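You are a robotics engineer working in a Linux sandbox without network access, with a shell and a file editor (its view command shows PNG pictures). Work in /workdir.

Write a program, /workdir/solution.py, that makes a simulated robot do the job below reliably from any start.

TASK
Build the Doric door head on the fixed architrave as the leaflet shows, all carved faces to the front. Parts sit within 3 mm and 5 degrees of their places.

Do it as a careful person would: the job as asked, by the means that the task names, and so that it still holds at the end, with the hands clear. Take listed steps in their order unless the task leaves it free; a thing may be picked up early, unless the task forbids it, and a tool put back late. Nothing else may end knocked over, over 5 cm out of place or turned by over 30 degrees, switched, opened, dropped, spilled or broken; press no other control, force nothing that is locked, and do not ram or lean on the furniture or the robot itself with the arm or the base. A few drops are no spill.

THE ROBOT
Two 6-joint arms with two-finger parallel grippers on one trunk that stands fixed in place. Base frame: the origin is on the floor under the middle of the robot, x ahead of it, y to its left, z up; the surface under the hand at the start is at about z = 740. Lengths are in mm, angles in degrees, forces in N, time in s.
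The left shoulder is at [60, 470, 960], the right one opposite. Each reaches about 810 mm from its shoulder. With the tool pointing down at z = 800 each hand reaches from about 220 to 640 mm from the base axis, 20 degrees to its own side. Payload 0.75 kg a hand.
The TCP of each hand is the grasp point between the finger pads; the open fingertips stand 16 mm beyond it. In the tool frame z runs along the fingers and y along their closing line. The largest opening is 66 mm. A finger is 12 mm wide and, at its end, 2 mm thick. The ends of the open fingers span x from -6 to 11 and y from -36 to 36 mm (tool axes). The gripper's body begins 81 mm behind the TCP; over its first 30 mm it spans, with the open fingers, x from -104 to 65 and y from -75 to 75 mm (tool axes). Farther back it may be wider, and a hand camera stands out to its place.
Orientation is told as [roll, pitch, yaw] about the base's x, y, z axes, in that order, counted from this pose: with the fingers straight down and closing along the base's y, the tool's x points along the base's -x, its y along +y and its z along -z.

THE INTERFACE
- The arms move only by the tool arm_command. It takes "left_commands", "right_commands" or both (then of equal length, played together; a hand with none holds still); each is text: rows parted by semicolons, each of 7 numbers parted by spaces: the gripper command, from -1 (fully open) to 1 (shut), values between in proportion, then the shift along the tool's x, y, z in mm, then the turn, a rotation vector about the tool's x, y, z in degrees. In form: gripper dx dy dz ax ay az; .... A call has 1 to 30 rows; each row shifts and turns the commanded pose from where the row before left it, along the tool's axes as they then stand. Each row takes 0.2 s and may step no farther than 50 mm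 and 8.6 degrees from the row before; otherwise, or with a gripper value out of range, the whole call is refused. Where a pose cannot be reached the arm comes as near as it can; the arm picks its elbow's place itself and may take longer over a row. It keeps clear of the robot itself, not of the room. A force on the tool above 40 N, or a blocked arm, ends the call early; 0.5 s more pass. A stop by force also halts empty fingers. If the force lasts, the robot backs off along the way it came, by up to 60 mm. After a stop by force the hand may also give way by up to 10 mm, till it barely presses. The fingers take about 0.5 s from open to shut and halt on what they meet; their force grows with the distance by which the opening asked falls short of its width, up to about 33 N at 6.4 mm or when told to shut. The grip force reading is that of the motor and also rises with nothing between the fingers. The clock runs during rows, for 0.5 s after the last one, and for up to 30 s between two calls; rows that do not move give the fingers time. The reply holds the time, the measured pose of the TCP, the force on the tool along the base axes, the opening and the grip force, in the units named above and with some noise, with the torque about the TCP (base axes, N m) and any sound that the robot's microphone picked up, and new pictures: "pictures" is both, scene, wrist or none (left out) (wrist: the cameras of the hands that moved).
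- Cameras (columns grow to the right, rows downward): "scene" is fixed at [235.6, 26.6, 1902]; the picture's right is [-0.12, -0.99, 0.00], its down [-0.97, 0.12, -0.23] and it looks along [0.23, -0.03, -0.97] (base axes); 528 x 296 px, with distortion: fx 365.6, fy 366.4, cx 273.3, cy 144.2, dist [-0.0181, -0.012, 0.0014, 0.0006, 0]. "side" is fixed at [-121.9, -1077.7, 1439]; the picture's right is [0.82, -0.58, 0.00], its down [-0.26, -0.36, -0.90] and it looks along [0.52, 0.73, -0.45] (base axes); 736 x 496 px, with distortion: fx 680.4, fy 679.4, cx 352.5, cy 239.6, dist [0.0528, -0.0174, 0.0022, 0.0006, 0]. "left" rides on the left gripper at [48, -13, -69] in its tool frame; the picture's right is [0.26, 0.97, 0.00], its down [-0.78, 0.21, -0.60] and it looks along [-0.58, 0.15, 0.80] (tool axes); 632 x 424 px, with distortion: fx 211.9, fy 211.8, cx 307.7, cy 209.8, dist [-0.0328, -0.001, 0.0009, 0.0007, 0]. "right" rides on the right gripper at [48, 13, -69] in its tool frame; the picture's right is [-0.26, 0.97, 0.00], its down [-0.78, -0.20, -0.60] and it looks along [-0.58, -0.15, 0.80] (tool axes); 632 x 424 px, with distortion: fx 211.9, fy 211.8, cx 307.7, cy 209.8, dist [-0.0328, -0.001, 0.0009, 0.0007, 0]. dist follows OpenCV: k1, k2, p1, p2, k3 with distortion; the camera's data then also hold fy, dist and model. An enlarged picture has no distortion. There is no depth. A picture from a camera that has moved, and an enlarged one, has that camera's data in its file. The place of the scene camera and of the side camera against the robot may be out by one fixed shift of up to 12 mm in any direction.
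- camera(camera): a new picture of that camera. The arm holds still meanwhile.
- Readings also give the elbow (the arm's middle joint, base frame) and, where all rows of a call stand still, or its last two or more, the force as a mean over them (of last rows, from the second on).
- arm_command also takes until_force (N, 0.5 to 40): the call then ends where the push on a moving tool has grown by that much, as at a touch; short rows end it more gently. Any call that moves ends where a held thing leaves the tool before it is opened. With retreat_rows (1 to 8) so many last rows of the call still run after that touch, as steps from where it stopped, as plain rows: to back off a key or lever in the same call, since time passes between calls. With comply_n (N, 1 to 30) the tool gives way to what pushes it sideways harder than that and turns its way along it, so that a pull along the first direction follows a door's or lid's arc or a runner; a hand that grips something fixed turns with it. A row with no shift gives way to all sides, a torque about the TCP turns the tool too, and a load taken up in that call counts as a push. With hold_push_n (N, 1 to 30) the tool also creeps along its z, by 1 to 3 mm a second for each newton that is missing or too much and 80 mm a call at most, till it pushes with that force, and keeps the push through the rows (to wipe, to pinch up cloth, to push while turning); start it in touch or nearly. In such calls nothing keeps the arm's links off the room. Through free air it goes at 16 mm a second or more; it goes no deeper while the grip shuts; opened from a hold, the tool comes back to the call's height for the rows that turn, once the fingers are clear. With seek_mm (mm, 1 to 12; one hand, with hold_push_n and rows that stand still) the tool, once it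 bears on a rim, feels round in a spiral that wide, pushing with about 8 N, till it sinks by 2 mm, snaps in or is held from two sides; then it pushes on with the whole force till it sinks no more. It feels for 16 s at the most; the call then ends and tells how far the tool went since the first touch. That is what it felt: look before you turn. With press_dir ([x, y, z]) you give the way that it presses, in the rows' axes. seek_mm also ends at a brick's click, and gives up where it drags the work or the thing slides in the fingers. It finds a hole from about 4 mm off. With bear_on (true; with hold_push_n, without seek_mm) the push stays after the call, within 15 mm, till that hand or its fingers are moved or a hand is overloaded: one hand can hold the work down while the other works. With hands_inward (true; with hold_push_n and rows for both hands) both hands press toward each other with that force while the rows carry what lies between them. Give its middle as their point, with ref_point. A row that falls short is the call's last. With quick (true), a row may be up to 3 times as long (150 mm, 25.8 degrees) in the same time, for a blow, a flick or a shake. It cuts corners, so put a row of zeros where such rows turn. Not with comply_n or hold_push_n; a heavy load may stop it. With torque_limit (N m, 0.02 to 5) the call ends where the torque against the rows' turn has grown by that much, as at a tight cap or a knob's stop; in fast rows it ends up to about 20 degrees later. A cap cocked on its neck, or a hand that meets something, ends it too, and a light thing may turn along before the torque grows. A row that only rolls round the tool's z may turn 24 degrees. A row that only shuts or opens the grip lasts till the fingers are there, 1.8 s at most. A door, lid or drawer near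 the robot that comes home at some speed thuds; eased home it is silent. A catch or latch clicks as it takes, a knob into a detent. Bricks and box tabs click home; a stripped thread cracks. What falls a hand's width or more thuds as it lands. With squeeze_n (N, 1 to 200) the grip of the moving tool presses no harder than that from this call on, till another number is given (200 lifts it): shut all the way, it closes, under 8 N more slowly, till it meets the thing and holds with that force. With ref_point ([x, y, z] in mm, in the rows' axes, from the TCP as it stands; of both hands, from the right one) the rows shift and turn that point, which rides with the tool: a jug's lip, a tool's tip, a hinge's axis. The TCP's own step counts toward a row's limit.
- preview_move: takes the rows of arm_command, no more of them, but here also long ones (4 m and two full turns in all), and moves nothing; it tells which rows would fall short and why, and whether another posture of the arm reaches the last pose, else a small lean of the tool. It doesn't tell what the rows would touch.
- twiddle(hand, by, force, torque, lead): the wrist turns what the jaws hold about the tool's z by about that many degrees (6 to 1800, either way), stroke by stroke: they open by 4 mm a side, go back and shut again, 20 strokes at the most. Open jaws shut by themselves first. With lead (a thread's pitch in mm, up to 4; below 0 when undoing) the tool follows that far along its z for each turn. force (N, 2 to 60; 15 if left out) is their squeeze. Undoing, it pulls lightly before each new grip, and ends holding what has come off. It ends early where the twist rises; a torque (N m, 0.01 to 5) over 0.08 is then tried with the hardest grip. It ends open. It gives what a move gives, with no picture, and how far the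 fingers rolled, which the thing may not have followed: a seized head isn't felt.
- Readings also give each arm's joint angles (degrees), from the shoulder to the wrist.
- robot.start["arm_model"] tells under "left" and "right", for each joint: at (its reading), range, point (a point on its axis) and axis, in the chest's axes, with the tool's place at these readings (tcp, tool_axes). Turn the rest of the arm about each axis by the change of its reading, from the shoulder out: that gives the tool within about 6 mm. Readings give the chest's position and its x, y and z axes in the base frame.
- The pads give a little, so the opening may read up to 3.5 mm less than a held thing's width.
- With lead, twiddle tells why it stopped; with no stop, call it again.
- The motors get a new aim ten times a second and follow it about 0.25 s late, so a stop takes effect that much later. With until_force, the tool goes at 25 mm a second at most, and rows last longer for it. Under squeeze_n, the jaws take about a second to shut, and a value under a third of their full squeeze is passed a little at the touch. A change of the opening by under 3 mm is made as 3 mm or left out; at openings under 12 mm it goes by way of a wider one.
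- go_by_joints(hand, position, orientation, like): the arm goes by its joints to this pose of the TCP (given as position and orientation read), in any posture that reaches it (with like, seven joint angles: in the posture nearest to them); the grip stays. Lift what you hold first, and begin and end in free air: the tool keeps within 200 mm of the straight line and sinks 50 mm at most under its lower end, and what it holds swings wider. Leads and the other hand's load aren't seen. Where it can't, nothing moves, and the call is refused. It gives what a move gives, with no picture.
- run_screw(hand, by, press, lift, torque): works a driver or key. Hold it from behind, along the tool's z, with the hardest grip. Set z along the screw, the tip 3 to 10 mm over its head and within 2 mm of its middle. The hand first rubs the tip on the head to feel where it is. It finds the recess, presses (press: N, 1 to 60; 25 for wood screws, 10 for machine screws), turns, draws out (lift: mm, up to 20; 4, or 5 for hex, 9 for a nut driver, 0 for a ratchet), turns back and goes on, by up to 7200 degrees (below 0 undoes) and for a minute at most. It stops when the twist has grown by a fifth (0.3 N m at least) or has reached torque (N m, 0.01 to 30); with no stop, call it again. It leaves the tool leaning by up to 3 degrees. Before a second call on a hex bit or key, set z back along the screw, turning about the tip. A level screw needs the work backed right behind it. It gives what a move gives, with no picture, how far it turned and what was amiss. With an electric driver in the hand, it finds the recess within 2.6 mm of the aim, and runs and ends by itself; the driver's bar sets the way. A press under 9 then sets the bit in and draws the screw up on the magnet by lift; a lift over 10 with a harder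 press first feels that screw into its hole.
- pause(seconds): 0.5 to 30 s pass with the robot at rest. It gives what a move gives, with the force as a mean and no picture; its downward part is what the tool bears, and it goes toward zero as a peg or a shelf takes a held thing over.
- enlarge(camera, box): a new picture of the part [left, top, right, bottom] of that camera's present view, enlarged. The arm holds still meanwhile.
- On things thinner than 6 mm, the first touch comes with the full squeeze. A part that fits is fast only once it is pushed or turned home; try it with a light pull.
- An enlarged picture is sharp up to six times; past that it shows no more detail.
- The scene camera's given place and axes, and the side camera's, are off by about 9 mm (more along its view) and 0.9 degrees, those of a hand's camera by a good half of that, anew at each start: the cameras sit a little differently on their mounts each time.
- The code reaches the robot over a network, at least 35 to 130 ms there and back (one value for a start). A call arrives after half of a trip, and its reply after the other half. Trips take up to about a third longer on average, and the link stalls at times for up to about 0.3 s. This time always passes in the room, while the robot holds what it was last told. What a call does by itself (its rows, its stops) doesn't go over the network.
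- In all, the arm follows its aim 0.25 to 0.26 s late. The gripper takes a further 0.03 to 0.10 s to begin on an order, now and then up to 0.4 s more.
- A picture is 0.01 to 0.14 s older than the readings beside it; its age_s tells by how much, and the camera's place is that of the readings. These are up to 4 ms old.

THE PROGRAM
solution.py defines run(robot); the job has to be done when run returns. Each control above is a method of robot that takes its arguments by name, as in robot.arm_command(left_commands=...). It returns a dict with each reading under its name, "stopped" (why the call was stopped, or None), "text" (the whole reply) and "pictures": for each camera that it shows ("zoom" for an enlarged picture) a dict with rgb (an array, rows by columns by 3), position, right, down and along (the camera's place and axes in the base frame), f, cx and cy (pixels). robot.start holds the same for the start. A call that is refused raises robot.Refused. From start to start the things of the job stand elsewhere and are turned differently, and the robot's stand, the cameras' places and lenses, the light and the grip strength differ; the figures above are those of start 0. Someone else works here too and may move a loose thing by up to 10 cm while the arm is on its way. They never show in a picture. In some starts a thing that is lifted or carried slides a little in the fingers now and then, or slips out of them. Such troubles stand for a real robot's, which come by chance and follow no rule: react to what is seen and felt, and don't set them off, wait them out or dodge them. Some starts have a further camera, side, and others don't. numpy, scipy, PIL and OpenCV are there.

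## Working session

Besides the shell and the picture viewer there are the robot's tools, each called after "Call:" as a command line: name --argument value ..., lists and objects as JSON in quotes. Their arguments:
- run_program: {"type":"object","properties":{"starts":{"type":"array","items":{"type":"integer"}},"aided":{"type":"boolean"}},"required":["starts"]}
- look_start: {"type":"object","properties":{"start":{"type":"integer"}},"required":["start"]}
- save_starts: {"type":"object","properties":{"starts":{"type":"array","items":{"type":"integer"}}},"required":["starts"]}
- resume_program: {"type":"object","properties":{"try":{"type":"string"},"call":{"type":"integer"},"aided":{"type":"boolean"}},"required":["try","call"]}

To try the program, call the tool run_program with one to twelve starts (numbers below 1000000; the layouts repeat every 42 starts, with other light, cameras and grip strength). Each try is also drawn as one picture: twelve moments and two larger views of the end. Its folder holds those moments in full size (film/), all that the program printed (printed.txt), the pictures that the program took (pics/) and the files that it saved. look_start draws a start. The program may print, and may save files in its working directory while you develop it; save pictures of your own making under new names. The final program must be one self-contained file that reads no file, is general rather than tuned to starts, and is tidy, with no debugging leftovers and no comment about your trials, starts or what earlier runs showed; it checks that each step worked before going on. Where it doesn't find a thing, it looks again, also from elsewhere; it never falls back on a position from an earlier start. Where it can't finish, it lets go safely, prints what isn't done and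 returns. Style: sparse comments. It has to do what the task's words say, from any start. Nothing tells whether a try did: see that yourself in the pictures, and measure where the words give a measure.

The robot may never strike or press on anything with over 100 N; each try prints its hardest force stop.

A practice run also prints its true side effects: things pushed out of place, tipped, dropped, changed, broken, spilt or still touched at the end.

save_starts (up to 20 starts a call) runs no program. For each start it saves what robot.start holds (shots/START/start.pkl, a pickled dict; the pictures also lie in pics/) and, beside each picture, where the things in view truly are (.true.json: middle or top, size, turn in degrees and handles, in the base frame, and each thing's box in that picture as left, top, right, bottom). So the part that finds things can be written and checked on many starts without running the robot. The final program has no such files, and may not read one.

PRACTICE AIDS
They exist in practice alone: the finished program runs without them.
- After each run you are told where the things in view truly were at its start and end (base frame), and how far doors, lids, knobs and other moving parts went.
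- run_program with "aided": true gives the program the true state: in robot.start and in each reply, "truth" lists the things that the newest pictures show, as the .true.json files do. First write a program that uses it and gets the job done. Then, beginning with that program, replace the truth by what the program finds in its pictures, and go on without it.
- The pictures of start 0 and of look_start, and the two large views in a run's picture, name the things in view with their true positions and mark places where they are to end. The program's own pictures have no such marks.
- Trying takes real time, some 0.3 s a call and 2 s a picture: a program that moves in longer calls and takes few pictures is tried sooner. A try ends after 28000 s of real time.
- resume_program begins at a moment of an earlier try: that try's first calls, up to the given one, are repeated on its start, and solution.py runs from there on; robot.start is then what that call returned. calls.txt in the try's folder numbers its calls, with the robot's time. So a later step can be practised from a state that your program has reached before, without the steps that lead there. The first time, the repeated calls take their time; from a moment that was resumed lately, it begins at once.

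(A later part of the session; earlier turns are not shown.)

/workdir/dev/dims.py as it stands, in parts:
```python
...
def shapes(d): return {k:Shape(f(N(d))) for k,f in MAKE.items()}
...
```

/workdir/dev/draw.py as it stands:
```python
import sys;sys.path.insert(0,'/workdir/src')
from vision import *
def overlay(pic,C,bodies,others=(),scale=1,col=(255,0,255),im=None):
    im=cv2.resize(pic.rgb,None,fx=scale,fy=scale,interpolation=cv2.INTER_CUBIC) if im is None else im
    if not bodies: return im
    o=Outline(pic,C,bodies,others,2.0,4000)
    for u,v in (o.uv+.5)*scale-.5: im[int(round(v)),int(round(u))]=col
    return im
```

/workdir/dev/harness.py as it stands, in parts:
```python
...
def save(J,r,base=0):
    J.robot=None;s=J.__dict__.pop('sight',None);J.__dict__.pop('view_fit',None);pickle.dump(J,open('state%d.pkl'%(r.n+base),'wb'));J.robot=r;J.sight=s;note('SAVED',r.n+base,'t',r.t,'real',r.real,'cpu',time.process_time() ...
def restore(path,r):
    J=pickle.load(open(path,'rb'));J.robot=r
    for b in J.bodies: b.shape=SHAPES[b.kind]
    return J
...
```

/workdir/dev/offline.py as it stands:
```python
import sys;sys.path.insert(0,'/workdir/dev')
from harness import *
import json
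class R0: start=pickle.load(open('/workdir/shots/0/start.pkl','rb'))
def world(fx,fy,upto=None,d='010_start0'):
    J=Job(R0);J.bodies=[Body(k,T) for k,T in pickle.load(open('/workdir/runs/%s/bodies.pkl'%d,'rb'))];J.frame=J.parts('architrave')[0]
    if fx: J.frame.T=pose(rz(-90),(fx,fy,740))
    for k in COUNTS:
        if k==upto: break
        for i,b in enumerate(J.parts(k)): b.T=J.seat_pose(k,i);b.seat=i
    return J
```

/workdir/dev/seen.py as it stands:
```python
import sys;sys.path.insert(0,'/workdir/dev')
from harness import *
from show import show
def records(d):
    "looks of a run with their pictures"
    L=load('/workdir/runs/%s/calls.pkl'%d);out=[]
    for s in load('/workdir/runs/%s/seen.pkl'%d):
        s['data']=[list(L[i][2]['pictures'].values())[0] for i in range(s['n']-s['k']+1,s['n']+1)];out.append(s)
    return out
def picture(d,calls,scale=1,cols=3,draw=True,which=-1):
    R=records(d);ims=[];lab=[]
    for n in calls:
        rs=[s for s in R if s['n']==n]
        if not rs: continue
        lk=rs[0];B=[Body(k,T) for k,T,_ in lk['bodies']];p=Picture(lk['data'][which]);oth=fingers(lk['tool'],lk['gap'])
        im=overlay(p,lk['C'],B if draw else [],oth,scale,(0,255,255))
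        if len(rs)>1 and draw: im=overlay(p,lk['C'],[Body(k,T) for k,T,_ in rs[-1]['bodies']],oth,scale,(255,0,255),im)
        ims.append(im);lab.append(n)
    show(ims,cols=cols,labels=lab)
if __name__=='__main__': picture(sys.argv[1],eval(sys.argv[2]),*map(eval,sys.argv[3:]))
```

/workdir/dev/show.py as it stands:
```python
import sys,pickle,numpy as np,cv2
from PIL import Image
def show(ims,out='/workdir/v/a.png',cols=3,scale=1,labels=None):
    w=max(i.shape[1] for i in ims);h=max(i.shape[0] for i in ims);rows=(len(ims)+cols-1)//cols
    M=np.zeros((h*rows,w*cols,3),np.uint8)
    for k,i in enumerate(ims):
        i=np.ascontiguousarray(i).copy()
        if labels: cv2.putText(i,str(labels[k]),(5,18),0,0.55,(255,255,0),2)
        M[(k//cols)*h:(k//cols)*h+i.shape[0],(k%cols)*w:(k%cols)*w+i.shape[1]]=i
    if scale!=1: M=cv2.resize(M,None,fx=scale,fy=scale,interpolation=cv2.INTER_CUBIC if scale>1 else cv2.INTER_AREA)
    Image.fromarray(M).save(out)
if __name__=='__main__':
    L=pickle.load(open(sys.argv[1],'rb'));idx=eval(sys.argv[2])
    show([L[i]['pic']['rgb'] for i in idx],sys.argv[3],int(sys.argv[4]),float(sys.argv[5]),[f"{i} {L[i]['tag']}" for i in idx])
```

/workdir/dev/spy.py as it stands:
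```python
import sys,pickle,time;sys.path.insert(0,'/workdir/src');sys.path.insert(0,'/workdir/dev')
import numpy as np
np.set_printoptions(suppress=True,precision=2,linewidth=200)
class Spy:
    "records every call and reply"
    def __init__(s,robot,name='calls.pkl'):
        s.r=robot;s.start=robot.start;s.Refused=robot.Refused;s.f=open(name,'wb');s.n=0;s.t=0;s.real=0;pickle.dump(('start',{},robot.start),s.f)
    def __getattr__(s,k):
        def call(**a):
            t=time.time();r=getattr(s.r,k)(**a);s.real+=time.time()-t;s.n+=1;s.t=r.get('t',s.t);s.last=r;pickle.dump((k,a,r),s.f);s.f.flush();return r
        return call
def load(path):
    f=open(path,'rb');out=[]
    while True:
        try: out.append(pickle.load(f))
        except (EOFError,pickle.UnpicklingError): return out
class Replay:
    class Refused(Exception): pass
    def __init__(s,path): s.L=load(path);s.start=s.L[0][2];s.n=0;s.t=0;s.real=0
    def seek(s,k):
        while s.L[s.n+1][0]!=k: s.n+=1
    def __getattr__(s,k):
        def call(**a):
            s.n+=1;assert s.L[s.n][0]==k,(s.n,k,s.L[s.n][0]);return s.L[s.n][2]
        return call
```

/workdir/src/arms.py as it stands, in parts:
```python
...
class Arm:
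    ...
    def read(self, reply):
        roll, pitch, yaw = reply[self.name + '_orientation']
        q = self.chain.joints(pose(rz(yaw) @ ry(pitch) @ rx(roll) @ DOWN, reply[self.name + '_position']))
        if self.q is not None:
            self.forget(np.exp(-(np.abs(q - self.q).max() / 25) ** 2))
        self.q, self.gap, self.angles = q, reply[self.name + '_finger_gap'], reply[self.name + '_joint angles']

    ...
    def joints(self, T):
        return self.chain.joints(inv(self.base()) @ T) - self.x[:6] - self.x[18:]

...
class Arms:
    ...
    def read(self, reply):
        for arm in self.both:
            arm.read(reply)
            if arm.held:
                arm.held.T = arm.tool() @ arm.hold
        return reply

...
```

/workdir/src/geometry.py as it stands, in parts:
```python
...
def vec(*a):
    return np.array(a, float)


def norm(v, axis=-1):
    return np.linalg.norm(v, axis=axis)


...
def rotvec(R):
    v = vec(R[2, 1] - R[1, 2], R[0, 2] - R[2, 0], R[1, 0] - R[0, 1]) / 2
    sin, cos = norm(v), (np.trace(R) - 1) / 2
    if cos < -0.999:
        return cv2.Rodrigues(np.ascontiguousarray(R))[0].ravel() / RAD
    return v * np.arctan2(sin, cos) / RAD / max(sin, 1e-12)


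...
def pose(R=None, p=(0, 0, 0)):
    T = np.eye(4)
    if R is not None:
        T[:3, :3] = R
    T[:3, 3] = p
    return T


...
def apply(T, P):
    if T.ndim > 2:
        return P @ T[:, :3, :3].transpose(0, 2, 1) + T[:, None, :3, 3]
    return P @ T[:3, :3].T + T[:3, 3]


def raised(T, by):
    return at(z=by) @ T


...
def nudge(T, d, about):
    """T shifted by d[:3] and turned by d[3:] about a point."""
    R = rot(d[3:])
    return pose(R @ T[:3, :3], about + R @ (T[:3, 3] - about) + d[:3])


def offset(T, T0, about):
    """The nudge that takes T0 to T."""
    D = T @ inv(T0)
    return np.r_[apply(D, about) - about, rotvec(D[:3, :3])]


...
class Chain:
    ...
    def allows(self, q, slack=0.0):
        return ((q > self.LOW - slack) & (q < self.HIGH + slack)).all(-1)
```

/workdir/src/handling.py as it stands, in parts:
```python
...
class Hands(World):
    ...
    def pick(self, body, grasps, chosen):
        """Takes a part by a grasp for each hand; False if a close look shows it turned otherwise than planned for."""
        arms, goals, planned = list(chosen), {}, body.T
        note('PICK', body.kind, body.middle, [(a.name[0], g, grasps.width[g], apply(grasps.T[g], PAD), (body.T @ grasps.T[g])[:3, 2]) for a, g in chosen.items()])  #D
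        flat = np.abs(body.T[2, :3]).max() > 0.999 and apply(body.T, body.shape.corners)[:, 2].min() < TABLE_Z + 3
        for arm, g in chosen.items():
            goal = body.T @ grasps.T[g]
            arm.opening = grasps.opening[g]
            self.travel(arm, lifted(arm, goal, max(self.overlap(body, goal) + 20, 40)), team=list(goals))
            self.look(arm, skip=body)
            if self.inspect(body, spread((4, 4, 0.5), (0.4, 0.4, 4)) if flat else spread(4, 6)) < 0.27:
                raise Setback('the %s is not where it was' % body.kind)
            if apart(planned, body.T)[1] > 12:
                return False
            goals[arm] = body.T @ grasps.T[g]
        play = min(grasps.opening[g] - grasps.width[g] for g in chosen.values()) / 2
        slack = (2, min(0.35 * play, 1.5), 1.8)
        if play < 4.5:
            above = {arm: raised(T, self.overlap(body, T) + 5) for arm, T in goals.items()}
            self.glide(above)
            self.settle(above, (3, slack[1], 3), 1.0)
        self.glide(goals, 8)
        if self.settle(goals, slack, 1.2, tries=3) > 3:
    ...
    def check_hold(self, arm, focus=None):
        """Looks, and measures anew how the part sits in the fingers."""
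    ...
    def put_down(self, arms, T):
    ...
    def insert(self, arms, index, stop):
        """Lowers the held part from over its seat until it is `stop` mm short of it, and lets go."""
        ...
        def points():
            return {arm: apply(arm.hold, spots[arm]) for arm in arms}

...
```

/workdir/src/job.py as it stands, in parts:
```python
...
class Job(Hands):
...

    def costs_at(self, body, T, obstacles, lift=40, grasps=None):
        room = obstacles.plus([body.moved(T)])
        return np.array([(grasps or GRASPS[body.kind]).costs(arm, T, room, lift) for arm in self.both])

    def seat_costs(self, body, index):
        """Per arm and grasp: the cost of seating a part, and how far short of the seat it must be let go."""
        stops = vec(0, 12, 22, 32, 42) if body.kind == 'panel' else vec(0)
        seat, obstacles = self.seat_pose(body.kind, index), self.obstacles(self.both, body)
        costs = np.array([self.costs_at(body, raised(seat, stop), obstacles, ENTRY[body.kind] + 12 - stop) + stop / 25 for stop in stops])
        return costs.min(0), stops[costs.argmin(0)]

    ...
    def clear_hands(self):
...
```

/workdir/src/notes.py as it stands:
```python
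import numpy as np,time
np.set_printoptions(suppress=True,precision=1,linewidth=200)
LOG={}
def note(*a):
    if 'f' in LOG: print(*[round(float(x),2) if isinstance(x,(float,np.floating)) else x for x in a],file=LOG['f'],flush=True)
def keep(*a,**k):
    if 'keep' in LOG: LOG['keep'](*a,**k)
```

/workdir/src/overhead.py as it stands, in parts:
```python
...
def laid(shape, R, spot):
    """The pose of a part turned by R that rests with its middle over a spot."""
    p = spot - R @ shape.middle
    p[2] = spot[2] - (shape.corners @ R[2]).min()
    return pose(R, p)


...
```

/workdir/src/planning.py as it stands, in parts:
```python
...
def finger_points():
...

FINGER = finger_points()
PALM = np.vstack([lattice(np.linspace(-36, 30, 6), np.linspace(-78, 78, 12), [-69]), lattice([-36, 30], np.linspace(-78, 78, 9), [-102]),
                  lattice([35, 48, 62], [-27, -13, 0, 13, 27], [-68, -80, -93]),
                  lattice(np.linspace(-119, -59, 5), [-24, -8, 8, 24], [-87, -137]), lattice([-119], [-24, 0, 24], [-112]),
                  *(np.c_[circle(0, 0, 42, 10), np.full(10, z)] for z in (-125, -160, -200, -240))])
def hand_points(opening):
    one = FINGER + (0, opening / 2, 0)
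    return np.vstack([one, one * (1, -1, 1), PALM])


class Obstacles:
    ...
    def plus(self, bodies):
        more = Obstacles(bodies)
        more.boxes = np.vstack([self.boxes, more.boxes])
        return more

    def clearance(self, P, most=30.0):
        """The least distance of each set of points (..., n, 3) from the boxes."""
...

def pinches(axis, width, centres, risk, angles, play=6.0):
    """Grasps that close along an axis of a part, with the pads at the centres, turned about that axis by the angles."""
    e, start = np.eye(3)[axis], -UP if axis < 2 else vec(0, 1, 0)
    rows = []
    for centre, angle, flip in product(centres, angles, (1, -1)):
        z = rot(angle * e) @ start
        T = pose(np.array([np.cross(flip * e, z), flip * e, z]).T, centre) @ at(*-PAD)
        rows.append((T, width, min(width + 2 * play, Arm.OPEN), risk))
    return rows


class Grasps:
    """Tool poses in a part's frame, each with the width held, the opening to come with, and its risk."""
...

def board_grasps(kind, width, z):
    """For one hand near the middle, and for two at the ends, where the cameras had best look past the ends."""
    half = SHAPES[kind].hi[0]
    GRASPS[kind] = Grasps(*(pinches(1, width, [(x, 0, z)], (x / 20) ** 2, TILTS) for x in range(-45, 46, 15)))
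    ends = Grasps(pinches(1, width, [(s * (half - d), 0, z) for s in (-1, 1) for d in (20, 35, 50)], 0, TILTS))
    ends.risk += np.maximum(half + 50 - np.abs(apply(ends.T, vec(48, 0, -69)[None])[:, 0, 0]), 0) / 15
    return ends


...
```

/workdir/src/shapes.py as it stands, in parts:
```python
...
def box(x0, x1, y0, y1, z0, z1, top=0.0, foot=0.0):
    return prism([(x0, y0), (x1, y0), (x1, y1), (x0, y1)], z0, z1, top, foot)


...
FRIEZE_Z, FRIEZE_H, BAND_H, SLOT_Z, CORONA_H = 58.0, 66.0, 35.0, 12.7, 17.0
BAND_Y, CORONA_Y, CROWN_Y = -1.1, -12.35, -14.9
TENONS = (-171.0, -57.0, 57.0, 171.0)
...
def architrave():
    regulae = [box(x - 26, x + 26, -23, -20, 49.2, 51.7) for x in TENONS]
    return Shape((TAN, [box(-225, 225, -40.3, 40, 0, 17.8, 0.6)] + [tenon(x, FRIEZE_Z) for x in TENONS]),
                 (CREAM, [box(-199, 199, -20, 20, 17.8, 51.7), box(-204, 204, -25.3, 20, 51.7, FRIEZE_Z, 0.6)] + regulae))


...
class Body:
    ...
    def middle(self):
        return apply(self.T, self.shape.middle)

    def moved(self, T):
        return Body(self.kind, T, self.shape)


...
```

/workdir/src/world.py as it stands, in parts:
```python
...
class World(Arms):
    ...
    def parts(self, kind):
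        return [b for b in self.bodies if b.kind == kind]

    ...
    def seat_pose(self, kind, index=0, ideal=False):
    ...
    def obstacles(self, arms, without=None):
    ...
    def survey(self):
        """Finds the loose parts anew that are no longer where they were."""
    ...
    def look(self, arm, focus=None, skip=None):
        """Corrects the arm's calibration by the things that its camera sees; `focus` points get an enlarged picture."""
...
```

```bash
cd /workdir; python - <<'E'
s=open('src/shapes.py').read()
s=s.replace("49.2, 51.7)","48.8, 51.3)").replace("0, 17.8, 0.6)","0, 17.5, 0.6)").replace("17.8, 51.7), box(-204, 204, -25.3, 20, 51.7,","17.5, 51.3), box(-204, 204, -25.3, 20, 51.3,")
s=s.replace("CROWN_Y = -1.1,","CROWN_Y = -1.3,")
open('src/shapes.py','w').write(s)
E
cat > /tmp/e.py <<'E'
import sys;sys.path.insert(0,'/workdir/dev')
from offline import *
A=np.arange(-80,81,5)
G=Grasps(pinches(1,28.1,[(x,3.05,57.5) for x in (-23,23)],0.6,A,8),pinches(1,33,[(0,0.6,50),(0,0.6,42),(0,0.6,32.5),(-10,0.6,42),(10,0.6,42)],1.0,A))
cam=apply(G.T,vec(48,0,-69)[None])[:,0];pad=apply(G.T,PAD[None])[:,0]
ang=np.degrees(np.arctan2(np.abs(cam[:,0])-37,cam[:,2]))
for fx,fy in ((570,-20),(595,30),(595,-120),(540,-60)):
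    J=world(fx,fy,'panel');J.bodies=[b for b in J.bodies if b.seat is not None or b is J.frame or b.kind in('panel','leaflet')];body=J.parts('panel')[0]
    for i in range(3):
        out=[]
        for stop in (0,12,22,32,42,50):
            c=J.costs_at(body,raised(J.seat_pose('panel',i),stop),J.obstacles(J.both,body),78-stop,G)
            c[:,ang<20]=np.inf
            if np.isfinite(c.min()):
                s,g=np.unravel_index(c.argmin(),c.shape);out.append('%d:%s %.1f p(%d,%d) t%d v%d'%(stop,'lr'[s],c.min(),pad[g,0],pad[g,2],np.degrees(np.arccos(-G.T[g][2,2])),ang[g]))
        print(fx,fy,i,' | '.join(out))
E
python /tmp/e.py
```

```text
570 -20 0 0:l 4.1 p(-10,42) t45 v43 | 12:l 3.1 p(0,50) t40 v31 | 22:l 2.4 p(0,50) t50 v38 | 32:l 2.3 p(-10,42) t45 v43 | 42:l 2.3 p(-10,42) t45 v43 | 50:l 2.3 p(-10,42) t45 v43
570 -20 1 0:r 5.3 p(10,42) t54 v52 | 12:r 4.7 p(10,42) t65 v62 | 22:r 3.2 p(23,57) t65 v57 | 32:r 3.2 p(23,57) t65 v57 | 42:r 2.9 p(10,42) t70 v67 | 50:r 2.9 p(10,42) t70 v67
570 -20 2 0:r 3.7 p(0,50) t29 v23 | 12:r 2.3 p(0,50) t35 v27 | 22:r 2.2 p(0,42) t40 v33 | 32:r 2.1 p(10,42) t35 v34 | 42:r 2.1 p(10,42) t35 v34 | 50:r 2.1 p(10,42) t35 v34
595 30 0 0:l 4.2 p(-10,42) t50 v47 | 12:l 3.5 p(0,50) t40 v31 | 22:l 2.5 p(0,50) t54 v42 | 32:l 2.4 p(-10,42) t50 v47 | 42:l 2.4 p(-10,42) t50 v47 | 50:l 2.4 p(-10,42) t50 v47
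595 30 1 22:l 4.3 p(-23,57) t70 v61 | 32:l 4.1 p(-23,57) t75 v65 | 42:l 4.0 p(-10,42) t75 v73 | 50:l 4.0 p(-10,42) t75 v73
595 30 2 0:r 4.7 p(10,42) t65 v62 | 12:r 4.6 p(10,42) t65 v62 | 22:r 3.2 p(23,57) t65 v57 | 32:r 3.1 p(0,50) t65 v51 | 42:r 2.8 p(10,42) t65 v62 | 50:r 2.8 p(10,42) t65 v62
595 -120 0 42:r 6.1 p(23,57) t70 v61 | 50:r 5.5 p(23,57) t75 v65
595 -120 1 0:r 4.3 p(10,42) t54 v52 | 12:r 4.3 p(10,42) t54 v52 | 22:r 2.7 p(0,50) t54 v42 | 32:r 2.6 p(10,42) t54 v52 | 42:r 2.5 p(10,42) t54 v52 | 50:r 2.5 p(10,42) t54 v52
595 -120 2 0:r 2.9 p(0,50) t25 v20 | 12:r 2.1 p(0,50) t35 v27 | 22:r 2.1 p(0,42) t35 v29 | 32:r 2.1 p(10,42) t29 v30 | 42:r 2.1 p(10,42) t29 v30 | 50:r 2.1 p(10,42) t29 v30
540 -60 0 0:l 4.0 p(-10,42) t40 v38 | 12:l 2.6 p(0,50) t40 v31 | 22:l 2.3 p(0,50) t45 v34 | 32:l 2.2 p(-10,42) t40 v38 | 42:l 2.2 p(-10,42) t40 v38 | 50:l 2.2 p(-10,42) t40 v38
540 -60 1 0:r 4.0 p(10,42) t40 v38 | 12:r 2.5 p(0,50) t40 v31 | 22:r 2.2 p(0,42) t40 v33 | 32:r 2.2 p(10,42) t40 v38 | 42:r 2.2 p(10,42) t40 v38 | 50:r 2.2 p(10,42) t40 v38
540 -60 2 0:r 2.4 p(0,50) t25 v20 | 12:r 2.0 p(0,50) t25 v20 | 22:r 1.9 p(0,32) t19 v20 | 32:r 1.9 p(0,32) t19 v20 | 42:r 1.9 p(0,32) t19 v20 | 50:r 1.9 p(0,32) t19 v20
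```

```bash
cd /workdir; cat > /tmp/e.py <<'E'
import sys;sys.path.insert(0,'/workdir/dev')
from harness import *
J=restore('/workdir/runs/018_start0/state625.pkl',None)
for b in J.bodies: print(b.kind,b.seat,b.middle,rotvec(b.T[:3,:3]))
b=[b for b in J.parts('dentil') if b.seat is None][0]
c=J.costs_at(b,b.T,J.obstacles(J.both,b));print(c.min(1),np.isfinite(c).sum(1))
e,_=J.seat_costs(b,3);print(e.min(1),np.isfinite(e).sum(1))
E
python /tmp/e.py; grep -n "SETBACK 539" -B14 -A12 runs/018_start0/log.txt | cut -c1-200
```

```text
leaflet None [ 848.4 -367.3  867. ] [  0.    0.  -91.5]
architrave None [567.4 -19.8 775. ] [  0.   0. -90.]
corona None [714.  359.3 753. ] [ 0.  -0.1 -1.1]
band 0 [566.2 -19.8 884.8] [ -0.   0. -90.]
crown None [582.2 464.2 752.9] [0.  0.  6.8]
triglyph 3 [ 567.5 -190.6  836. ] [  0.1  -0.1 -89.9]
triglyph 2 [567.7 -76.7 836. ] [  0.1  -0.1 -90. ]
triglyph 0 [567.5 151.4 836. ] [ -0.  -0. -90.]
panel 2 [ 568.1 -133.8  829.5] [ -0.   0. -90.]
panel 0 [568.1  94.  829.4] [  0.  -0. -90.]
panel 1 [568.3 -19.9 829.6] [  0.  -0. -90.]
dentil None [482.9 187.4 751.1] [   0.     0.  -119.8]
dentil 4 [539.7 -44.5 886.8] [  0.1  -0.2 -90. ]
dentil 7 [ 540.1 -194.7  886.3] [  0.1  -0.  -90.1]
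dentil 6 [ 540.3 -144.7  886.3] [  0.1  -0.1 -90.1]
dentil 1 [540.7 105.2 886.4] [  0.   -0.  -89.9]
dentil 5 [540.5 -94.9 886.4] [  0.1   0.1 -90. ]
dentil 0 [540.3 155.1 886.4] [ -0.   0. -90.]
dentil 2 [540.6  55.2 886. ] [  0.8  -0.6 -90.2]
triglyph 1 [567.7  37.3 836.1] [  0.1  -0.  -90.1]
[inf inf] [0 0]
[2.1 2.2] [13 12]
729-   # 531
730-  refit dentil 0.46 147 [ 0.  -0.  -1.   0.4 -1.5 -0.3]
731-  MISS dentil 7 0.46 [ 0.3  0.  -0.9  0.4 -1.5 -0.3]
732-SAVED 531 t 798.9 real 720.02 cpu 71.55
733-PLAN dentil 2 3.07 14.72 1.35 1.72 False
734-PICK dentil [499.2 134.9 751.1] [('l', np.int64(41), np.float64(28.0), array([  0., -13.,  15.]), array([ 0.6,  0. , -0.8]))]
735-  look l blur 1.01 score 0.45 1107 [ 0.2  0.5 -0.1  0.   0.   0. ] []
736-   # 535
737-  refit dentil 0.45 140 [ 0.1  0.3 -0.1 -0.   0.1 -1.2]
738-   settle l [ 1.  -0.8  0.6 -0.2 -0.1 -0. ] 0.56
739-  gaps [26.6]
740-  look l blur 0.6 score 0.45 903 [-0.   0.1  0.2  0.   0.  -0. ] []
741-   # 539
742-  refit dentil 0.41 109 [-0.6 -0.2  0.4 -0.1  0.4 -0. ]
743:SETBACK 539 there is no way for the left hand
744-PUT dentil [434.1  -0.  740. ] [  0.   0. -90.]
745-  look l blur 1.01 score 0.48 374 [ 0.2  0.5 -0.7  0.2  0.  -0.1] []
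746-   # 542
747-  refit dentil 0.4 109 [ 0.6 -0.1 -0.9  0.1  0.3 -0.1]
748-  look l blur 0.58 score 0.48 525 [ 0.5  0.   0.2  0.  -0.  -0. ] []
749-   # 548
750-  refit dentil 0.48 154 [ 0.   0.4 -0.4 -0.   0.1 -0. ]
751-  still corona 0.73 0.05 0.08
752-  still crown 0.57 0.03 0.03
753-  still dentil 0.36 0.19 0.74
754-  still dentil 0.27 1.15 0.23
755-  still dentil 0.25 0.2 0.25
```

```bash
cd /workdir; python - <<'E'
import re
s=open('src/planning.py').read()
a=s.index("def pinches(");b=s.index("def board_grasps")
s=s[:a]+'''def pinches(axis, width, centres, risk, angles, play=6.0, skews=(0,)):
    """Grasps that close along an axis of a part, with the pads at the centres, turned about that axis by the angles.

    With a skew the fingers come askew by so many degrees, and turn the standing part as they shut.
    """
    e, start = np.eye(3)[axis], -UP if axis < 2 else vec(0, 1, 0)
    rows = []
    for centre, angle, flip, skew in product(centres, angles, (1, -1), skews):
        z = rot(angle * e) @ start
        T = pose(np.array([np.cross(flip * e, z), flip * e, z]).T, centre) @ at(*-PAD)
        rows.append((T, nudge(T, vec(0, 0, 0, 0, 0, skew), vec(*centre)), width, min(width + 2 * play, Arm.OPEN), risk + abs(skew) / 20))
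    return rows


class Grasps:
    """Tool poses in a part's frame when holding and when taking it, with width, opening to come with, and risk."""

    def __init__(self, *groups):
        self.T, self.taking, self.width, self.opening, self.risk = (np.array(c, float) for c in zip(*sum(groups, [])))
        self.points = np.array([np.vstack([hand_points(opening), hand_points(width)[:2 * len(FINGER)]])
                                for opening, width in zip(self.opening, self.width)], 'f4')

    def distrust(self, g):
        P = apply(self.taking, PALM[::25])
        self.risk += 1.5 * np.exp(-(norm(P - P[g]).mean(1) / 30) ** 2)

    def blindness(self, shape):
        """The risk that comes of the camera's standing too steeply over the part to see its foot."""
        eye = apply(self.T, LENS[None])[:, 0]
        beside = np.maximum(eye - shape.hi, shape.lo - eye)[:, :2].max(1)
        return np.maximum(28 - np.arctan2(beside, eye[:, 2]) / RAD, 0) / 3

    def costs(self, arm, body, obstacles, lift=0.0, least=1.1, taking=False):
        """How awkward each grasp is for a part that is also to be held `lift` mm higher."""
        tools = body.T @ (self.taking if taking else self.T)
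        q = np.array([arm.joints(raised(tools, h)) for h in (0, lift)])
        usable = arm.chain.allows(q).all(0) & (tools[:, 2, 2] < -0.2)
        if taking and body.T[2, 2] < 0.9:
            usable &= (self.taking == self.T).all((1, 2))
        i = np.flatnonzero(usable)
        P = apply(tools[i].astype('f4'), self.points[i])
        above = P[..., 2].min(1, initial=np.inf) > TABLE_Z + least + 0.7
        i, P, cost = i[above], P[above], np.full(len(tools), np.inf)
        if len(i):
            q, (blades, palm, shut) = q[:, i], np.split(P, [2 * len(FINGER), -2 * len(FINGER)], 1)
            around = obstacles.plus([body])
            room = np.min([around.clearance(blades, 10), 0.6 * around.clearance(palm, 16), obstacles.clearance(shut, 10) + 1], 0)
            strain = (np.maximum(55 - q[..., 2].min(0), 0) / 12) ** 2 + np.maximum(25 - q[..., 4].min(0), 0) / 6
            strain += np.maximum(np.abs(q[0, :, 5]) - 110, 0) / 60 + np.maximum(np.abs(q[0, :, 3]) - 90, 0) / 30
            cost[i] = np.where(room > least, self.risk[i] + strain + 1.5 * (1 + tools[i, 2, 2]) + 5 / np.maximum(room, 1), np.inf)
        return cost


def held_as(arm):
    return Grasps([(inv(arm.hold), inv(arm.hold), arm.gap, arm.release, 0)])


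ROUND, TILTS = np.arange(0, 360, 10), np.arange(-60, 61, 5)
GRASPS = dict(
    triglyph=Grasps(pinches(0, 52, [(0, -7, 53), (0, 7, 53)], 0.3, ROUND), pinches(0, 52, [(0, 0, 33)], 0.6, ROUND),
                    pinches(1, 40, [(0, 0, 53), (0, 0, 33)], 0.3, ROUND), pinches(1, 40, [(-15, 0, 53), (15, 0, 53)], 0.6, TILTS)),
    panel=Grasps(pinches(1, 33, [(0, 0.6, 50)], 0.9, np.arange(-75, 76, 5)),
                 pinches(1, 33, [(x, 0.6, 42) for x in (-8, 0, 8)], 0.4, np.arange(-75, 76, 5)),
                 pinches(1, 33, [(0, 0.6, 32.5)], 0.6, ROUND),
                 pinches(1, 28.1, [(x, 3.05, 57.5) for x in (-23, 23)], 1.2, np.arange(-75, 76, 5), 8),
                 pinches(1, 33, [(0, 0.6, 42)], 2.5, (-70, -60, -50, -40, 40, 50, 60, 70), 16, (-35, -25, -15, 15, 25, 35)),
                 pinches(0, 61.1, [(0, 19, 54), (0, 21, 58), (0, 17, 52)], 5.0, np.arange(10, 41, 5)),
                 pinches(0, 61.1, [(0, 15, 32.5), (0, -15.8, 32.5)], 7.0, ROUND)),
    dentil=Grasps(pinches(0, 28, [(0, -13, 15)], 0, np.arange(-60, 66, 5), 5), pinches(0, 28, [(0, -4, 11)], 0.7, ROUND, 5),
                  pinches(1, 27.5, [(0, -4.05, 15), (0, -4.05, 11)], 0.7, ROUND, 5),
                  pinches(2, 22.3, [(0, -7, 11.15), (0, -3, 11.15)], 0.7, ROUND, 5)))


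'''+s[b:]
s=s.replace("apply(ends.T, vec(48, 0, -69)[None])","apply(ends.T, LENS[None])")
s=s.replace("FINGER = finger_points()","FINGER, LENS = finger_points(), vec(48, 0, -69)")
open('src/planning.py','w').write(s)

s=open('src/job.py').read()
s=s.replace('''    def costs_at(self, body, T, obstacles, lift=40, grasps=None):
        room = obstacles.plus([body.moved(T)])
        return np.array([(grasps or GRASPS[body.kind]).costs(arm, T, room, lift) for arm in self.both])
''','''    def costs_at(self, body, T, obstacles, lift=40, grasps=None, taking=False):
        return np.array([(grasps or GRASPS[body.kind]).costs(arm, body.moved(T), obstacles, lift, taking=taking) for arm in self.both])
''')
open('src/job.py','w').write(s)
s=open('src/handling.py').read()
s=s.replace("goal = body.T @ grasps.T[g]","goal = body.T @ grasps.taking[g]").replace("goals[arm] = body.T @ grasps.T[g]","goals[arm] = body.T @ grasps.taking[g]")
s=s.replace("(body.T @ grasps.T[g])[:3, 2]","(body.T @ grasps.taking[g])[:3, 2]")
open('src/handling.py','w').write(s)
E
cat > /tmp/e.py <<'E'
import sys;sys.path.insert(0,'/workdir/dev')
from harness import *
J=restore('/workdir/runs/018_start1/state181.pkl',None);G=GRASPS['panel'];pad=apply(G.T,PAD[None])[:,0]
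for b in J.parts('panel'):
    t=time.time();c=J.costs_at(b,b.T,J.obstacles(J.both,b),taking=True)[1];print(b.middle,rotvec(b.T[:3,:3]),time.time()-t)
    sk=np.array([rotvec(A[:3,:3]@B[:3,:3].T)[2] for A,B in zip(G.taking,G.T)])
    for name,m in (('plain',(G.width<40)&(np.abs(sk)<1)),('skew',np.abs(sk)>1),('back',(G.width>60)&(pad[:,2]>40)),('side',(G.width>60)&(pad[:,2]<40))):
        for g in np.argsort(np.where(m,c,np.inf))[:3]:
            if m[g] and np.isfinite(c[g]): print('  ',name,g,round(c[g],2),pad[g],'tilt',round(np.degrees(np.arccos(-G.T[g][2,2]))),'skew',round(sk[g]),'blind',G.blindness(b.shape)[g].round(1),J.both[1].joints(b.T@G.taking[g]))
E
python /tmp/e.py
```

```text
[ 671.  -227.2  772.5] [   0.    0. -110.] 0.016302108764648438
   plain 48 2.75 [ 0.   0.6 50. ] tilt 45 skew 0 blind 11.4 [11.7 63.6 46.3 46.6 54.9 97.8]
   plain 233 3.14 [ 8.   0.6 42. ] tilt 40 skew 0 blind 0.0 [ 12.4  64.2  43.7  39.5  56.7 -76.4]
   plain 50 3.19 [ 0.   0.6 50. ] tilt 50 skew 0 blind 10.4 [10.6 63.4 49.6 54.7 53.5 90.3]
[ 634.1 -456.5  772.5] [   0.    0. -103.] 0.024647951126098633
   plain 224 1.38 [ 8.   0.6 42. ] tilt 20 skew 0 blind 11.7 [-5.3 56.  53.5 19.3 69.9 90.6]
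   plain 226 1.39 [ 8.   0.6 42. ] tilt 25 skew 0 blind 11.7 [-7.  56.2 54.5 24.8 69.6 86.6]
   plain 225 1.4 [ 8.   0.6 42. ] tilt 20 skew 0 blind 1.9 [ -4.9  56.   53.2  19.3  70.  -88.9]
   skew 500 4.17 [ 0.   0.6 42. ] tilt 40 skew -15 blind 0.0 [ -9.9  51.3  70.2  46.2  56.2 -99. ]
   skew 494 4.18 [ 0.   0.6 42. ] tilt 40 skew -15 blind 11.7 [-10.2  51.4  70.5  46.3  56.1  80.3]
   skew 506 4.36 [ 0.   0.6 42. ] tilt 50 skew -15 blind 10.5 [-12.9  53.3  72.5  59.4  58.5  68.5]
   back 555 7.56 [ 0. 21. 58.] tilt 10 skew 0 blind 6.1 [ 3.  54.4 51.3 -4.9 65.3 17.5]
   back 554 8.2 [ 0. 21. 58.] tilt 10 skew 0 blind 4.6 [   3.1   53.4   53.4   -4.9   64.2 -162.3]
   side 659 9.24 [  0.  -15.8  32.5] tilt 20 skew 0 blind 0.0 [  5.2  43.4  80.2 -11.9  38.2  25.6]
   side 661 9.49 [  0.  -15.8  32.5] tilt 30 skew 0 blind 0.0 [  6.5  40.4  90.  -27.1  23.5  41. ]
   side 658 10.96 [  0.  -15.8  32.5] tilt 20 skew 0 blind 11.9 [   5.4   43.    81.4  -12.1   37.5 -154. ]
[ 680.9 -334.8  772.5] [  0.    0.  -69.7] 0.008415460586547852
   skew 484 6.18 [ 0.   0.6 42. ] tilt 40 skew 25 blind 0.0 [ 24.4  64.8  42.5 -44.   63.8  86.3]
   side 659 9.24 [  0.  -15.8  32.5] tilt 20 skew 0 blind 0.0 [12.3 55.2 56.7  2.1 49.  -9.8]
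   side 661 9.24 [  0.  -15.8  32.5] tilt 30 skew 0 blind 0.0 [ 11.7  49.9  70.6   7.3  30.7 -15. ]
   side 663 11.48 [  0.  -15.8  32.5] tilt 40 skew 0 blind 0.0 [ 11.2  47.3  80.7  25.7  14.4 -33.4]
```

```bash
cd /workdir; cat > solution.py <<'E'
import sys;sys.path.insert(0,'/workdir/dev')
from harness import *
def run(robot):
    r=start(robot);J=restore('/workdir/runs/018_start1/state181.pkl',r);G=GRASPS['panel'];arm=J.both[1]
    sk=np.array([rotvec(A[:3,:3]@B[:3,:3].T)[2] for A,B in zip(G.taking,G.T)])
    for k,want in ((1,35),(2,25),(0,15)):
        b=J.parts('panel')[k]
        try:
            c=J.costs_at(b,b.T,J.obstacles(J.both,b),taking=True)[1]+np.where(np.abs(np.abs(sk)-want)<1,0,20*(np.abs(sk)<1)+10)+G.blindness(b.shape)
            g=int(c.argmin());note('EXP',k,g,sk[g],c[g])
            J.pick(b,G,{arm:g});J.check_hold(arm);note('hold',offset(arm.hold,inv(G.T[g]),PAD))
            J.put_down([arm],laid(b.shape,b.T[:3,:3] if abs(b.T[2,2])>0.99999 else rz(rotvec(b.T[:3,:3])[2]),vec(*b.middle[:2]-(0,0),740)+vec(-130,0,0)))
        except Exception:
            note(traceback.format_exc());J.look(arm);J.clear_hands();J.survey()
E
```

```text
(no output)
```

Call:
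resume_program --try "018_start1" --call 181

```text
start 1: the program ran to its end; ended at 398 s after 61 calls; force stops 0; side effects: none; picture: runs/019_start1/film.png
truly, at the start (base frame, mm): grooved triglyph middle [406.0, -343.0, 779.0], turned -90.0 degrees; grooved triglyph middle [424.0, -435.0, 779.0], turned -100.0 degrees; grooved triglyph middle [499.0, -303.0, 779.0], turned -105.0 degrees; grooved triglyph middle [558.0, -408.0, 779.0], turned -108.0 degrees; rosette panel middle [677.0, -221.0, 773.0], turned -110.0 degrees; rosette panel middle [640.0, -450.0, 773.0], turned -103.0 degrees; rosette panel middle [687.0, -329.0, 773.0], turned -70.0 degrees; slotted dentil band middle [703.0, 250.0, 762.0], turned 1.0 degrees; dovetailed dentil middle [385.0, 85.0, 751.0], turned -56.0 degrees; dovetailed dentil middle [379.0, 13.0, 751.0], turned -97.0 degrees; dovetailed dentil middle [452.0, 131.0, 751.0], turned -78.0 degrees; dovetailed dentil middle [505.0, 100.0, 751.0], turned -76.0 degrees; dovetailed dentil middle [475.0, 17.0, 751.0], turned -96.0 degrees; dovetailed dentil middle [393.0, -91.0, 751.0], turned -50.0 degrees; dovetailed dentil middle [475.0, -165.0, 751.0], turned -116.0 degrees; dovetailed dentil middle [579.0, -271.0, 751.0], turned -56.0 degrees
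truly, at the end (base frame, mm): grooved triglyph middle [570.0, 151.0, 837.0], turned -90.0 degrees; grooved triglyph middle [570.0, 37.0, 837.0], turned -90.0 degrees; grooved triglyph middle [570.0, -77.0, 837.0], turned -90.0 degrees; grooved triglyph middle [570.0, -191.0, 837.0], turned -90.0 degrees; rosette panel middle [671.0, -199.0, 773.0], turned -124.0 degrees; rosette panel middle [512.0, -451.0, 773.0], turned -68.0 degrees; rosette panel middle [554.0, -332.0, 773.0], turned -36.0 degrees; slotted dentil band middle [703.0, 250.0, 762.0], turned 1.0 degrees; dovetailed dentil middle [385.0, 85.0, 751.0], turned -56.0 degrees; dovetailed dentil middle [379.0, 13.0, 751.0], turned -97.0 degrees; dovetailed dentil middle [452.0, 131.0, 751.0], turned -78.0 degrees; dovetailed dentil middle [505.0, 100.0, 751.0], turned -76.0 degrees; dovetailed dentil middle [475.0, 17.0, 751.0], turned -96.0 degrees; dovetailed dentil middle [393.0, -91.0, 751.0], turned -50.0 degrees; dovetailed dentil middle [475.0, -165.0, 751.0], turned -116.0 degrees; dovetailed dentil middle [579.0, -271.0, 751.0], turned -56.0 degrees
```

```bash
cd /workdir; grep -v "still\|settle" runs/019_start1/log.txt | cut -c1-220; python dev/seen.py 019_start1 "[int(l.split()[1]) for l in open('/workdir/runs/019_start1/log.txt') if l.startswith('   #')][:12]" 1 4 && python -c "
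from PIL import Image
i=Image.open('/workdir/v/a.png');i.resize((i.width*3//4,i.height*3//4)).save('/workdir/v/a.png')"
```

```text
EXP 1 473 35.0 7.23
PICK panel [ 634.1 -456.5  772.5] [('r', 473, np.float64(33.0), array([ 0. ,  0.6, 42. ]), array([ 0.3, -0.7, -0.6]))]
  look r blur 1.14 score 0.0 0 [0. 0. 0. 0. 0. 0.] []
   # 4
  refit panel 0.51 301 [ 0.6  0.7 -0.4 -0.2 -0.1 -0.1]
  gaps [32.3]
  look r blur 1.13 score 0.0 0 [0. 0. 0. 0. 0. 0.] []
   # 10
  refit panel 0.57 267 [-0.2  0.8 -0.8  0.4  0.1  0.7]
hold [ 0.1  0.1 -1.6 -0.6 -0.  -0.4]
PUT panel [ 503.6 -456.4  740. ] [ -0.    0.1 -67.8]
  look r blur 0.96 score 0.0 0 [0. 0. 0. 0. 0. 0.] []
   # 12
  refit panel 0.56 267 [ 0.  -0.  -0.1  0.1  0.   0. ]
  look r blur 0.97 score 0.0 0 [0. 0. 0. 0. 0. 0.] []
   # 18
  refit panel 0.47 236 [ 0.1 -0.4 -0.1 -0.2 -0.  -0. ]
EXP 2 484 25.0 6.18
PICK panel [ 680.9 -334.8  772.5] [('r', 484, np.float64(33.0), array([ 0. ,  0.6, 42. ]), array([ 0.5, -0.5, -0.8]))]
  look r blur 1.16 score 0.6 28 [ 0.1 -0.   0.1 -0.  -0.   0. ] []
   # 20
  refit panel 0.55 323 [ 0.8  0.9 -0.2  0.1  0.  -0.1]
  gaps [32.3]
  look r blur 1.05 score 0.55 21 [ 0.1  0.   0.   0.  -0.   0. ] []
   # 25
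  refit panel 0.55 262 [ 2.  -1.8 -0.3 -0.5 -0.2 -0.5]
hold [-2.8  0.   1.9  0.5 -0.7  0.3]
PUT panel [ 550.7 -337.2  740. ] [  0.    0.  -45.3]
  look r blur 0.98 score 0.51 253 [-0.1 -0.2 -0.1  0.   0.  -0. ] []
   # 27
  refit panel 0.57 262 [ 0.  -0.2 -0.3  0.2  0.   0.3]
  look r blur 0.67 score 0.5 262 [ 0.1  0.1  0.2  0.  -0.   0. ] []
   # 33
  refit panel 0.52 244 [ 0.5 -0.5  0.  -0.  -0.1  0.2]
EXP 0 536 -15.0 7.61
PICK panel [ 671.  -227.2  772.5] [('r', 536, np.float64(33.0), array([ 0. ,  0.6, 42. ]), array([ 0.5,  0.8, -0.3]))]
  look r blur 1.21 score 0.43 367 [ 0.8  0.2  1.3 -0.  -0.2 -0.1] []
   # 36
  refit panel 0.48 273 [ 0.5  0.3  0.3 -0.  -0.1 -0.1]
  gaps [32.5]
  look r blur 0.78 score 0.39 214 [-0.   0.1  0.   0.   0.   0. ] []
   # 42
  refit panel 0.61 330 [-0.3 -0.6 -0.4  0.2 -0.8  0.9]
hold [ 2.5 -0.1 -0.4 -0.6 -0.  -0.8]
PUT panel [ 538.2 -228.3  740. ] [   0.     0.  -123.9]
Traceback (most recent call last):
  File "solution.py", line 12, in run
    J.put_down([arm],laid(b.shape,b.T[:3,:3] if abs(b.T[2,2])>0.99999 else rz(rotvec(b.T[:3,:3])[2]),vec(*b.middle[:2]-(0,0),740)+vec(-130,0,0)))
    ~~~~~~~~~~^^^^^^^^^^^^^^^^^^^^^^^^^^^^^^^^^^^^^^^^^^^^^^^^^^^^^^^^^^^^^^^^^^^^^^^^^^^^^^^^^^^^^^^^^^^^^^^^^^^^^^^^^^^^^^^^^^^^^^^^^^^^^^^^^^^
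  File "/workdir/src/handling.py", line 154, in put_down
    self.carry(arms, raised(T, 22))
    ~~~~~~~~~~^^^^^^^^^^^^^^^^^^^^^
  File "/workdir/src/handling.py", line 137, in carry
    return self.travel(arms[0], lifted(arms[0], T @ inv(arms[0].hold), 4), level=True)
           ~~~~~~~~~~~^^^^^^^^^^^^^^^^^^^^^^^^^^^^^^^^^^^^^^^^^^^^^^^^^^^^^^^^^^^^^^^^
  File "/workdir/src/handling.py", line 22, in travel
    return self.follow({arm: sum(legs, [])}, 2)
           ~~~~~~~~~~~^^^^^^^^^^^^^^^^^^^^^^^^^
  File "/workdir/src/arms.py", line 161, in follow
    self.send({arm: arm.lead(path) for arm, path in paths.items()}, rest)
    ~~~~~~~~~^^^^^^^^^^^^^^^^^^^^^^^^^^^^^^^^^^^^^^^^^^^^^^^^^^^^^^^^^^^^
  File "/workdir/src/arms.py", line 158, in send
    raise Setback('a move was stopped: %s' % reply['stopped'])
arms.Setback: a move was stopped: stopped in row 4 (right hand): the held thing left the tool; the commanded pose is now the measured one

  look r blur 1.01 score 0.33 478 [ 0.2  0.2  0.6  0.  -0.   0. ] ['t15']
   # 44
  found panel 0.6 [ 664.3 -205.6  772.5] [   0.     0.  -124.1]
```

```bash
cd /workdir; cat > /tmp/g.py <<'E'
import sys;sys.path.insert(0,'/workdir/dev')
from spy import *
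for d,ns in (('019_start1',range(38,45)),('018_start1',[279,280,306,308,334,336])):
    L=load('/workdir/runs/%s/calls.pkl'%d)
    for n in ns:
        k,a,r=L[n]
        if k=='arm_command': print(d,n,r['t'],len(a['right_commands'].split(';')),r['right_position'],r['right_finger_gap'],r['right_gripper_force'],r['right_wrist_force'],r['stopped'],[l for l in r['text'].split('\n') if 'sound' in l.lower() or 'heard' in l.lower()])
    if d.startswith('019'): print(L[43][1]['right_commands'].split(';')[:6]);print(L[43][2]['text'])
E
python /tmp/g.py
```

```text
019_start1 38 380.7 2 [668.7, -216.0, 789.2] 65.3 0.0 [-6.6, -0.8, 5.0] None []
019_start1 39 381.7 2 [668.3, -215.8, 788.6] 65.3 0.1 [-5.9, -0.2, 4.3] None []
019_start1 40 383.1 3 [668.4, -215.8, 788.6] 32.5 22.4 [-4.2, -2.1, 5.6] None []
019_start1 41 384.9 6 [665.7, -217.0, 807.1] 32.5 21.9 [9.4, 1.3, -7.7] None []
019_start1 43 387.3 9 [588.7, -212.1, 833.1] 0.0 15.8 [-0.2, -0.8, 1.0] stopped in row 4 (right hand): the held thing left the tool; the commanded pose is now the measured one []
['1.0000 -12.6518 7.3950 -4.5154 -0.0233 -0.1594 0.1159', '1.0000 -0.7169 18.2059 -8.6867 -0.2709 -0.2787 -0.0960', '1.0000 3.8344 24.4896 -12.7197 -0.1004 -0.1780 0.1846', '1.0000 4.9216 27.1358 -17.1520 -0.1003 -0.1671 0.2175', '1.0000 4.0770 19.2036 -14.1914 -0.0662 -0.1000 0.1620', '1.0000 6.5168 13.3689 -9.7868 -0.0473 -0.0733 0.1238']
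t: 387.3
left_position: [58.9, 243.0, 940.4]
left_orientation: [-0.1, -0.8, -89.8]
left_wrist_force: [0.4, 0.0, -0.4]
left_moment: [0.03, -0.04, -0.01]
left_finger_gap: 63.7
left_gripper_force: 0.2
left_joint angles: [90.2, -20.6, 0.0, 134.5, 0.1, 65.3, 0.3]
left_elbow: [59.9, 520.0, 1262.0]
right_position: [588.7, -212.1, 833.1]
right_orientation: [0.8, -70.6, 56.5]
right_wrist_force: [-0.2, -0.8, 1.0]
right_moment: [-0.16, 0.04, -0.04]
right_finger_gap: 0.0
right_gripper_force: 15.8
right_joint angles: [13.1, 44.1, 0.0, 97.4, 116.0, 47.1, -143.4]
right_elbow: [305.1, -413.1, 1134.1]
right joints allow a turn about the tool's z of: [310.0, -30.0]
chest position: [-0.1, -0.1, 960.0]
chest axes: [[1.0, 0.0, 0.0], [0.0, 1.0, 0.0], [0.0, 0.0, 1.0]]
stopped in row 4 (right hand): the held thing left the tool; the commanded pose is now the measured one
018_start1 279 457.8 3 [667.3, -329.3, 799.8] 60.0 21.6 [-5.7, -0.1, 3.9] None []
018_start1 280 460.1 6 [667.5, -330.3, 829.7] 0.0 17.2 [-0.6, -0.3, -0.3] stopped in row 6 (right hand): the held thing left the tool; the commanded pose is now the measured one []
018_start1 306 497.2 8 [693.9, -322.8, 823.5] 60.0 22.0 [1.9, 0.0, -5.7] None []
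018_start1 308 499.7 28 [656.1, -305.9, 944.6] 0.0 15.3 [2.0, -0.3, 0.3] stopped in row 6 (right hand): the held thing left the tool; the commanded pose is now the measured one ['heard: thud']
018_start1 334 537.8 8 [686.2, -369.1, 824.5] 60.0 21.6 [8.4, 0.0, -5.2] None []
018_start1 336 544.9 30 [546.0, -128.4, 958.6] 0.0 17.7 [-1.5, -0.6, 2.4] stopped in row 30 (right hand): the held thing left the tool; the commanded pose is now the measured one []
```

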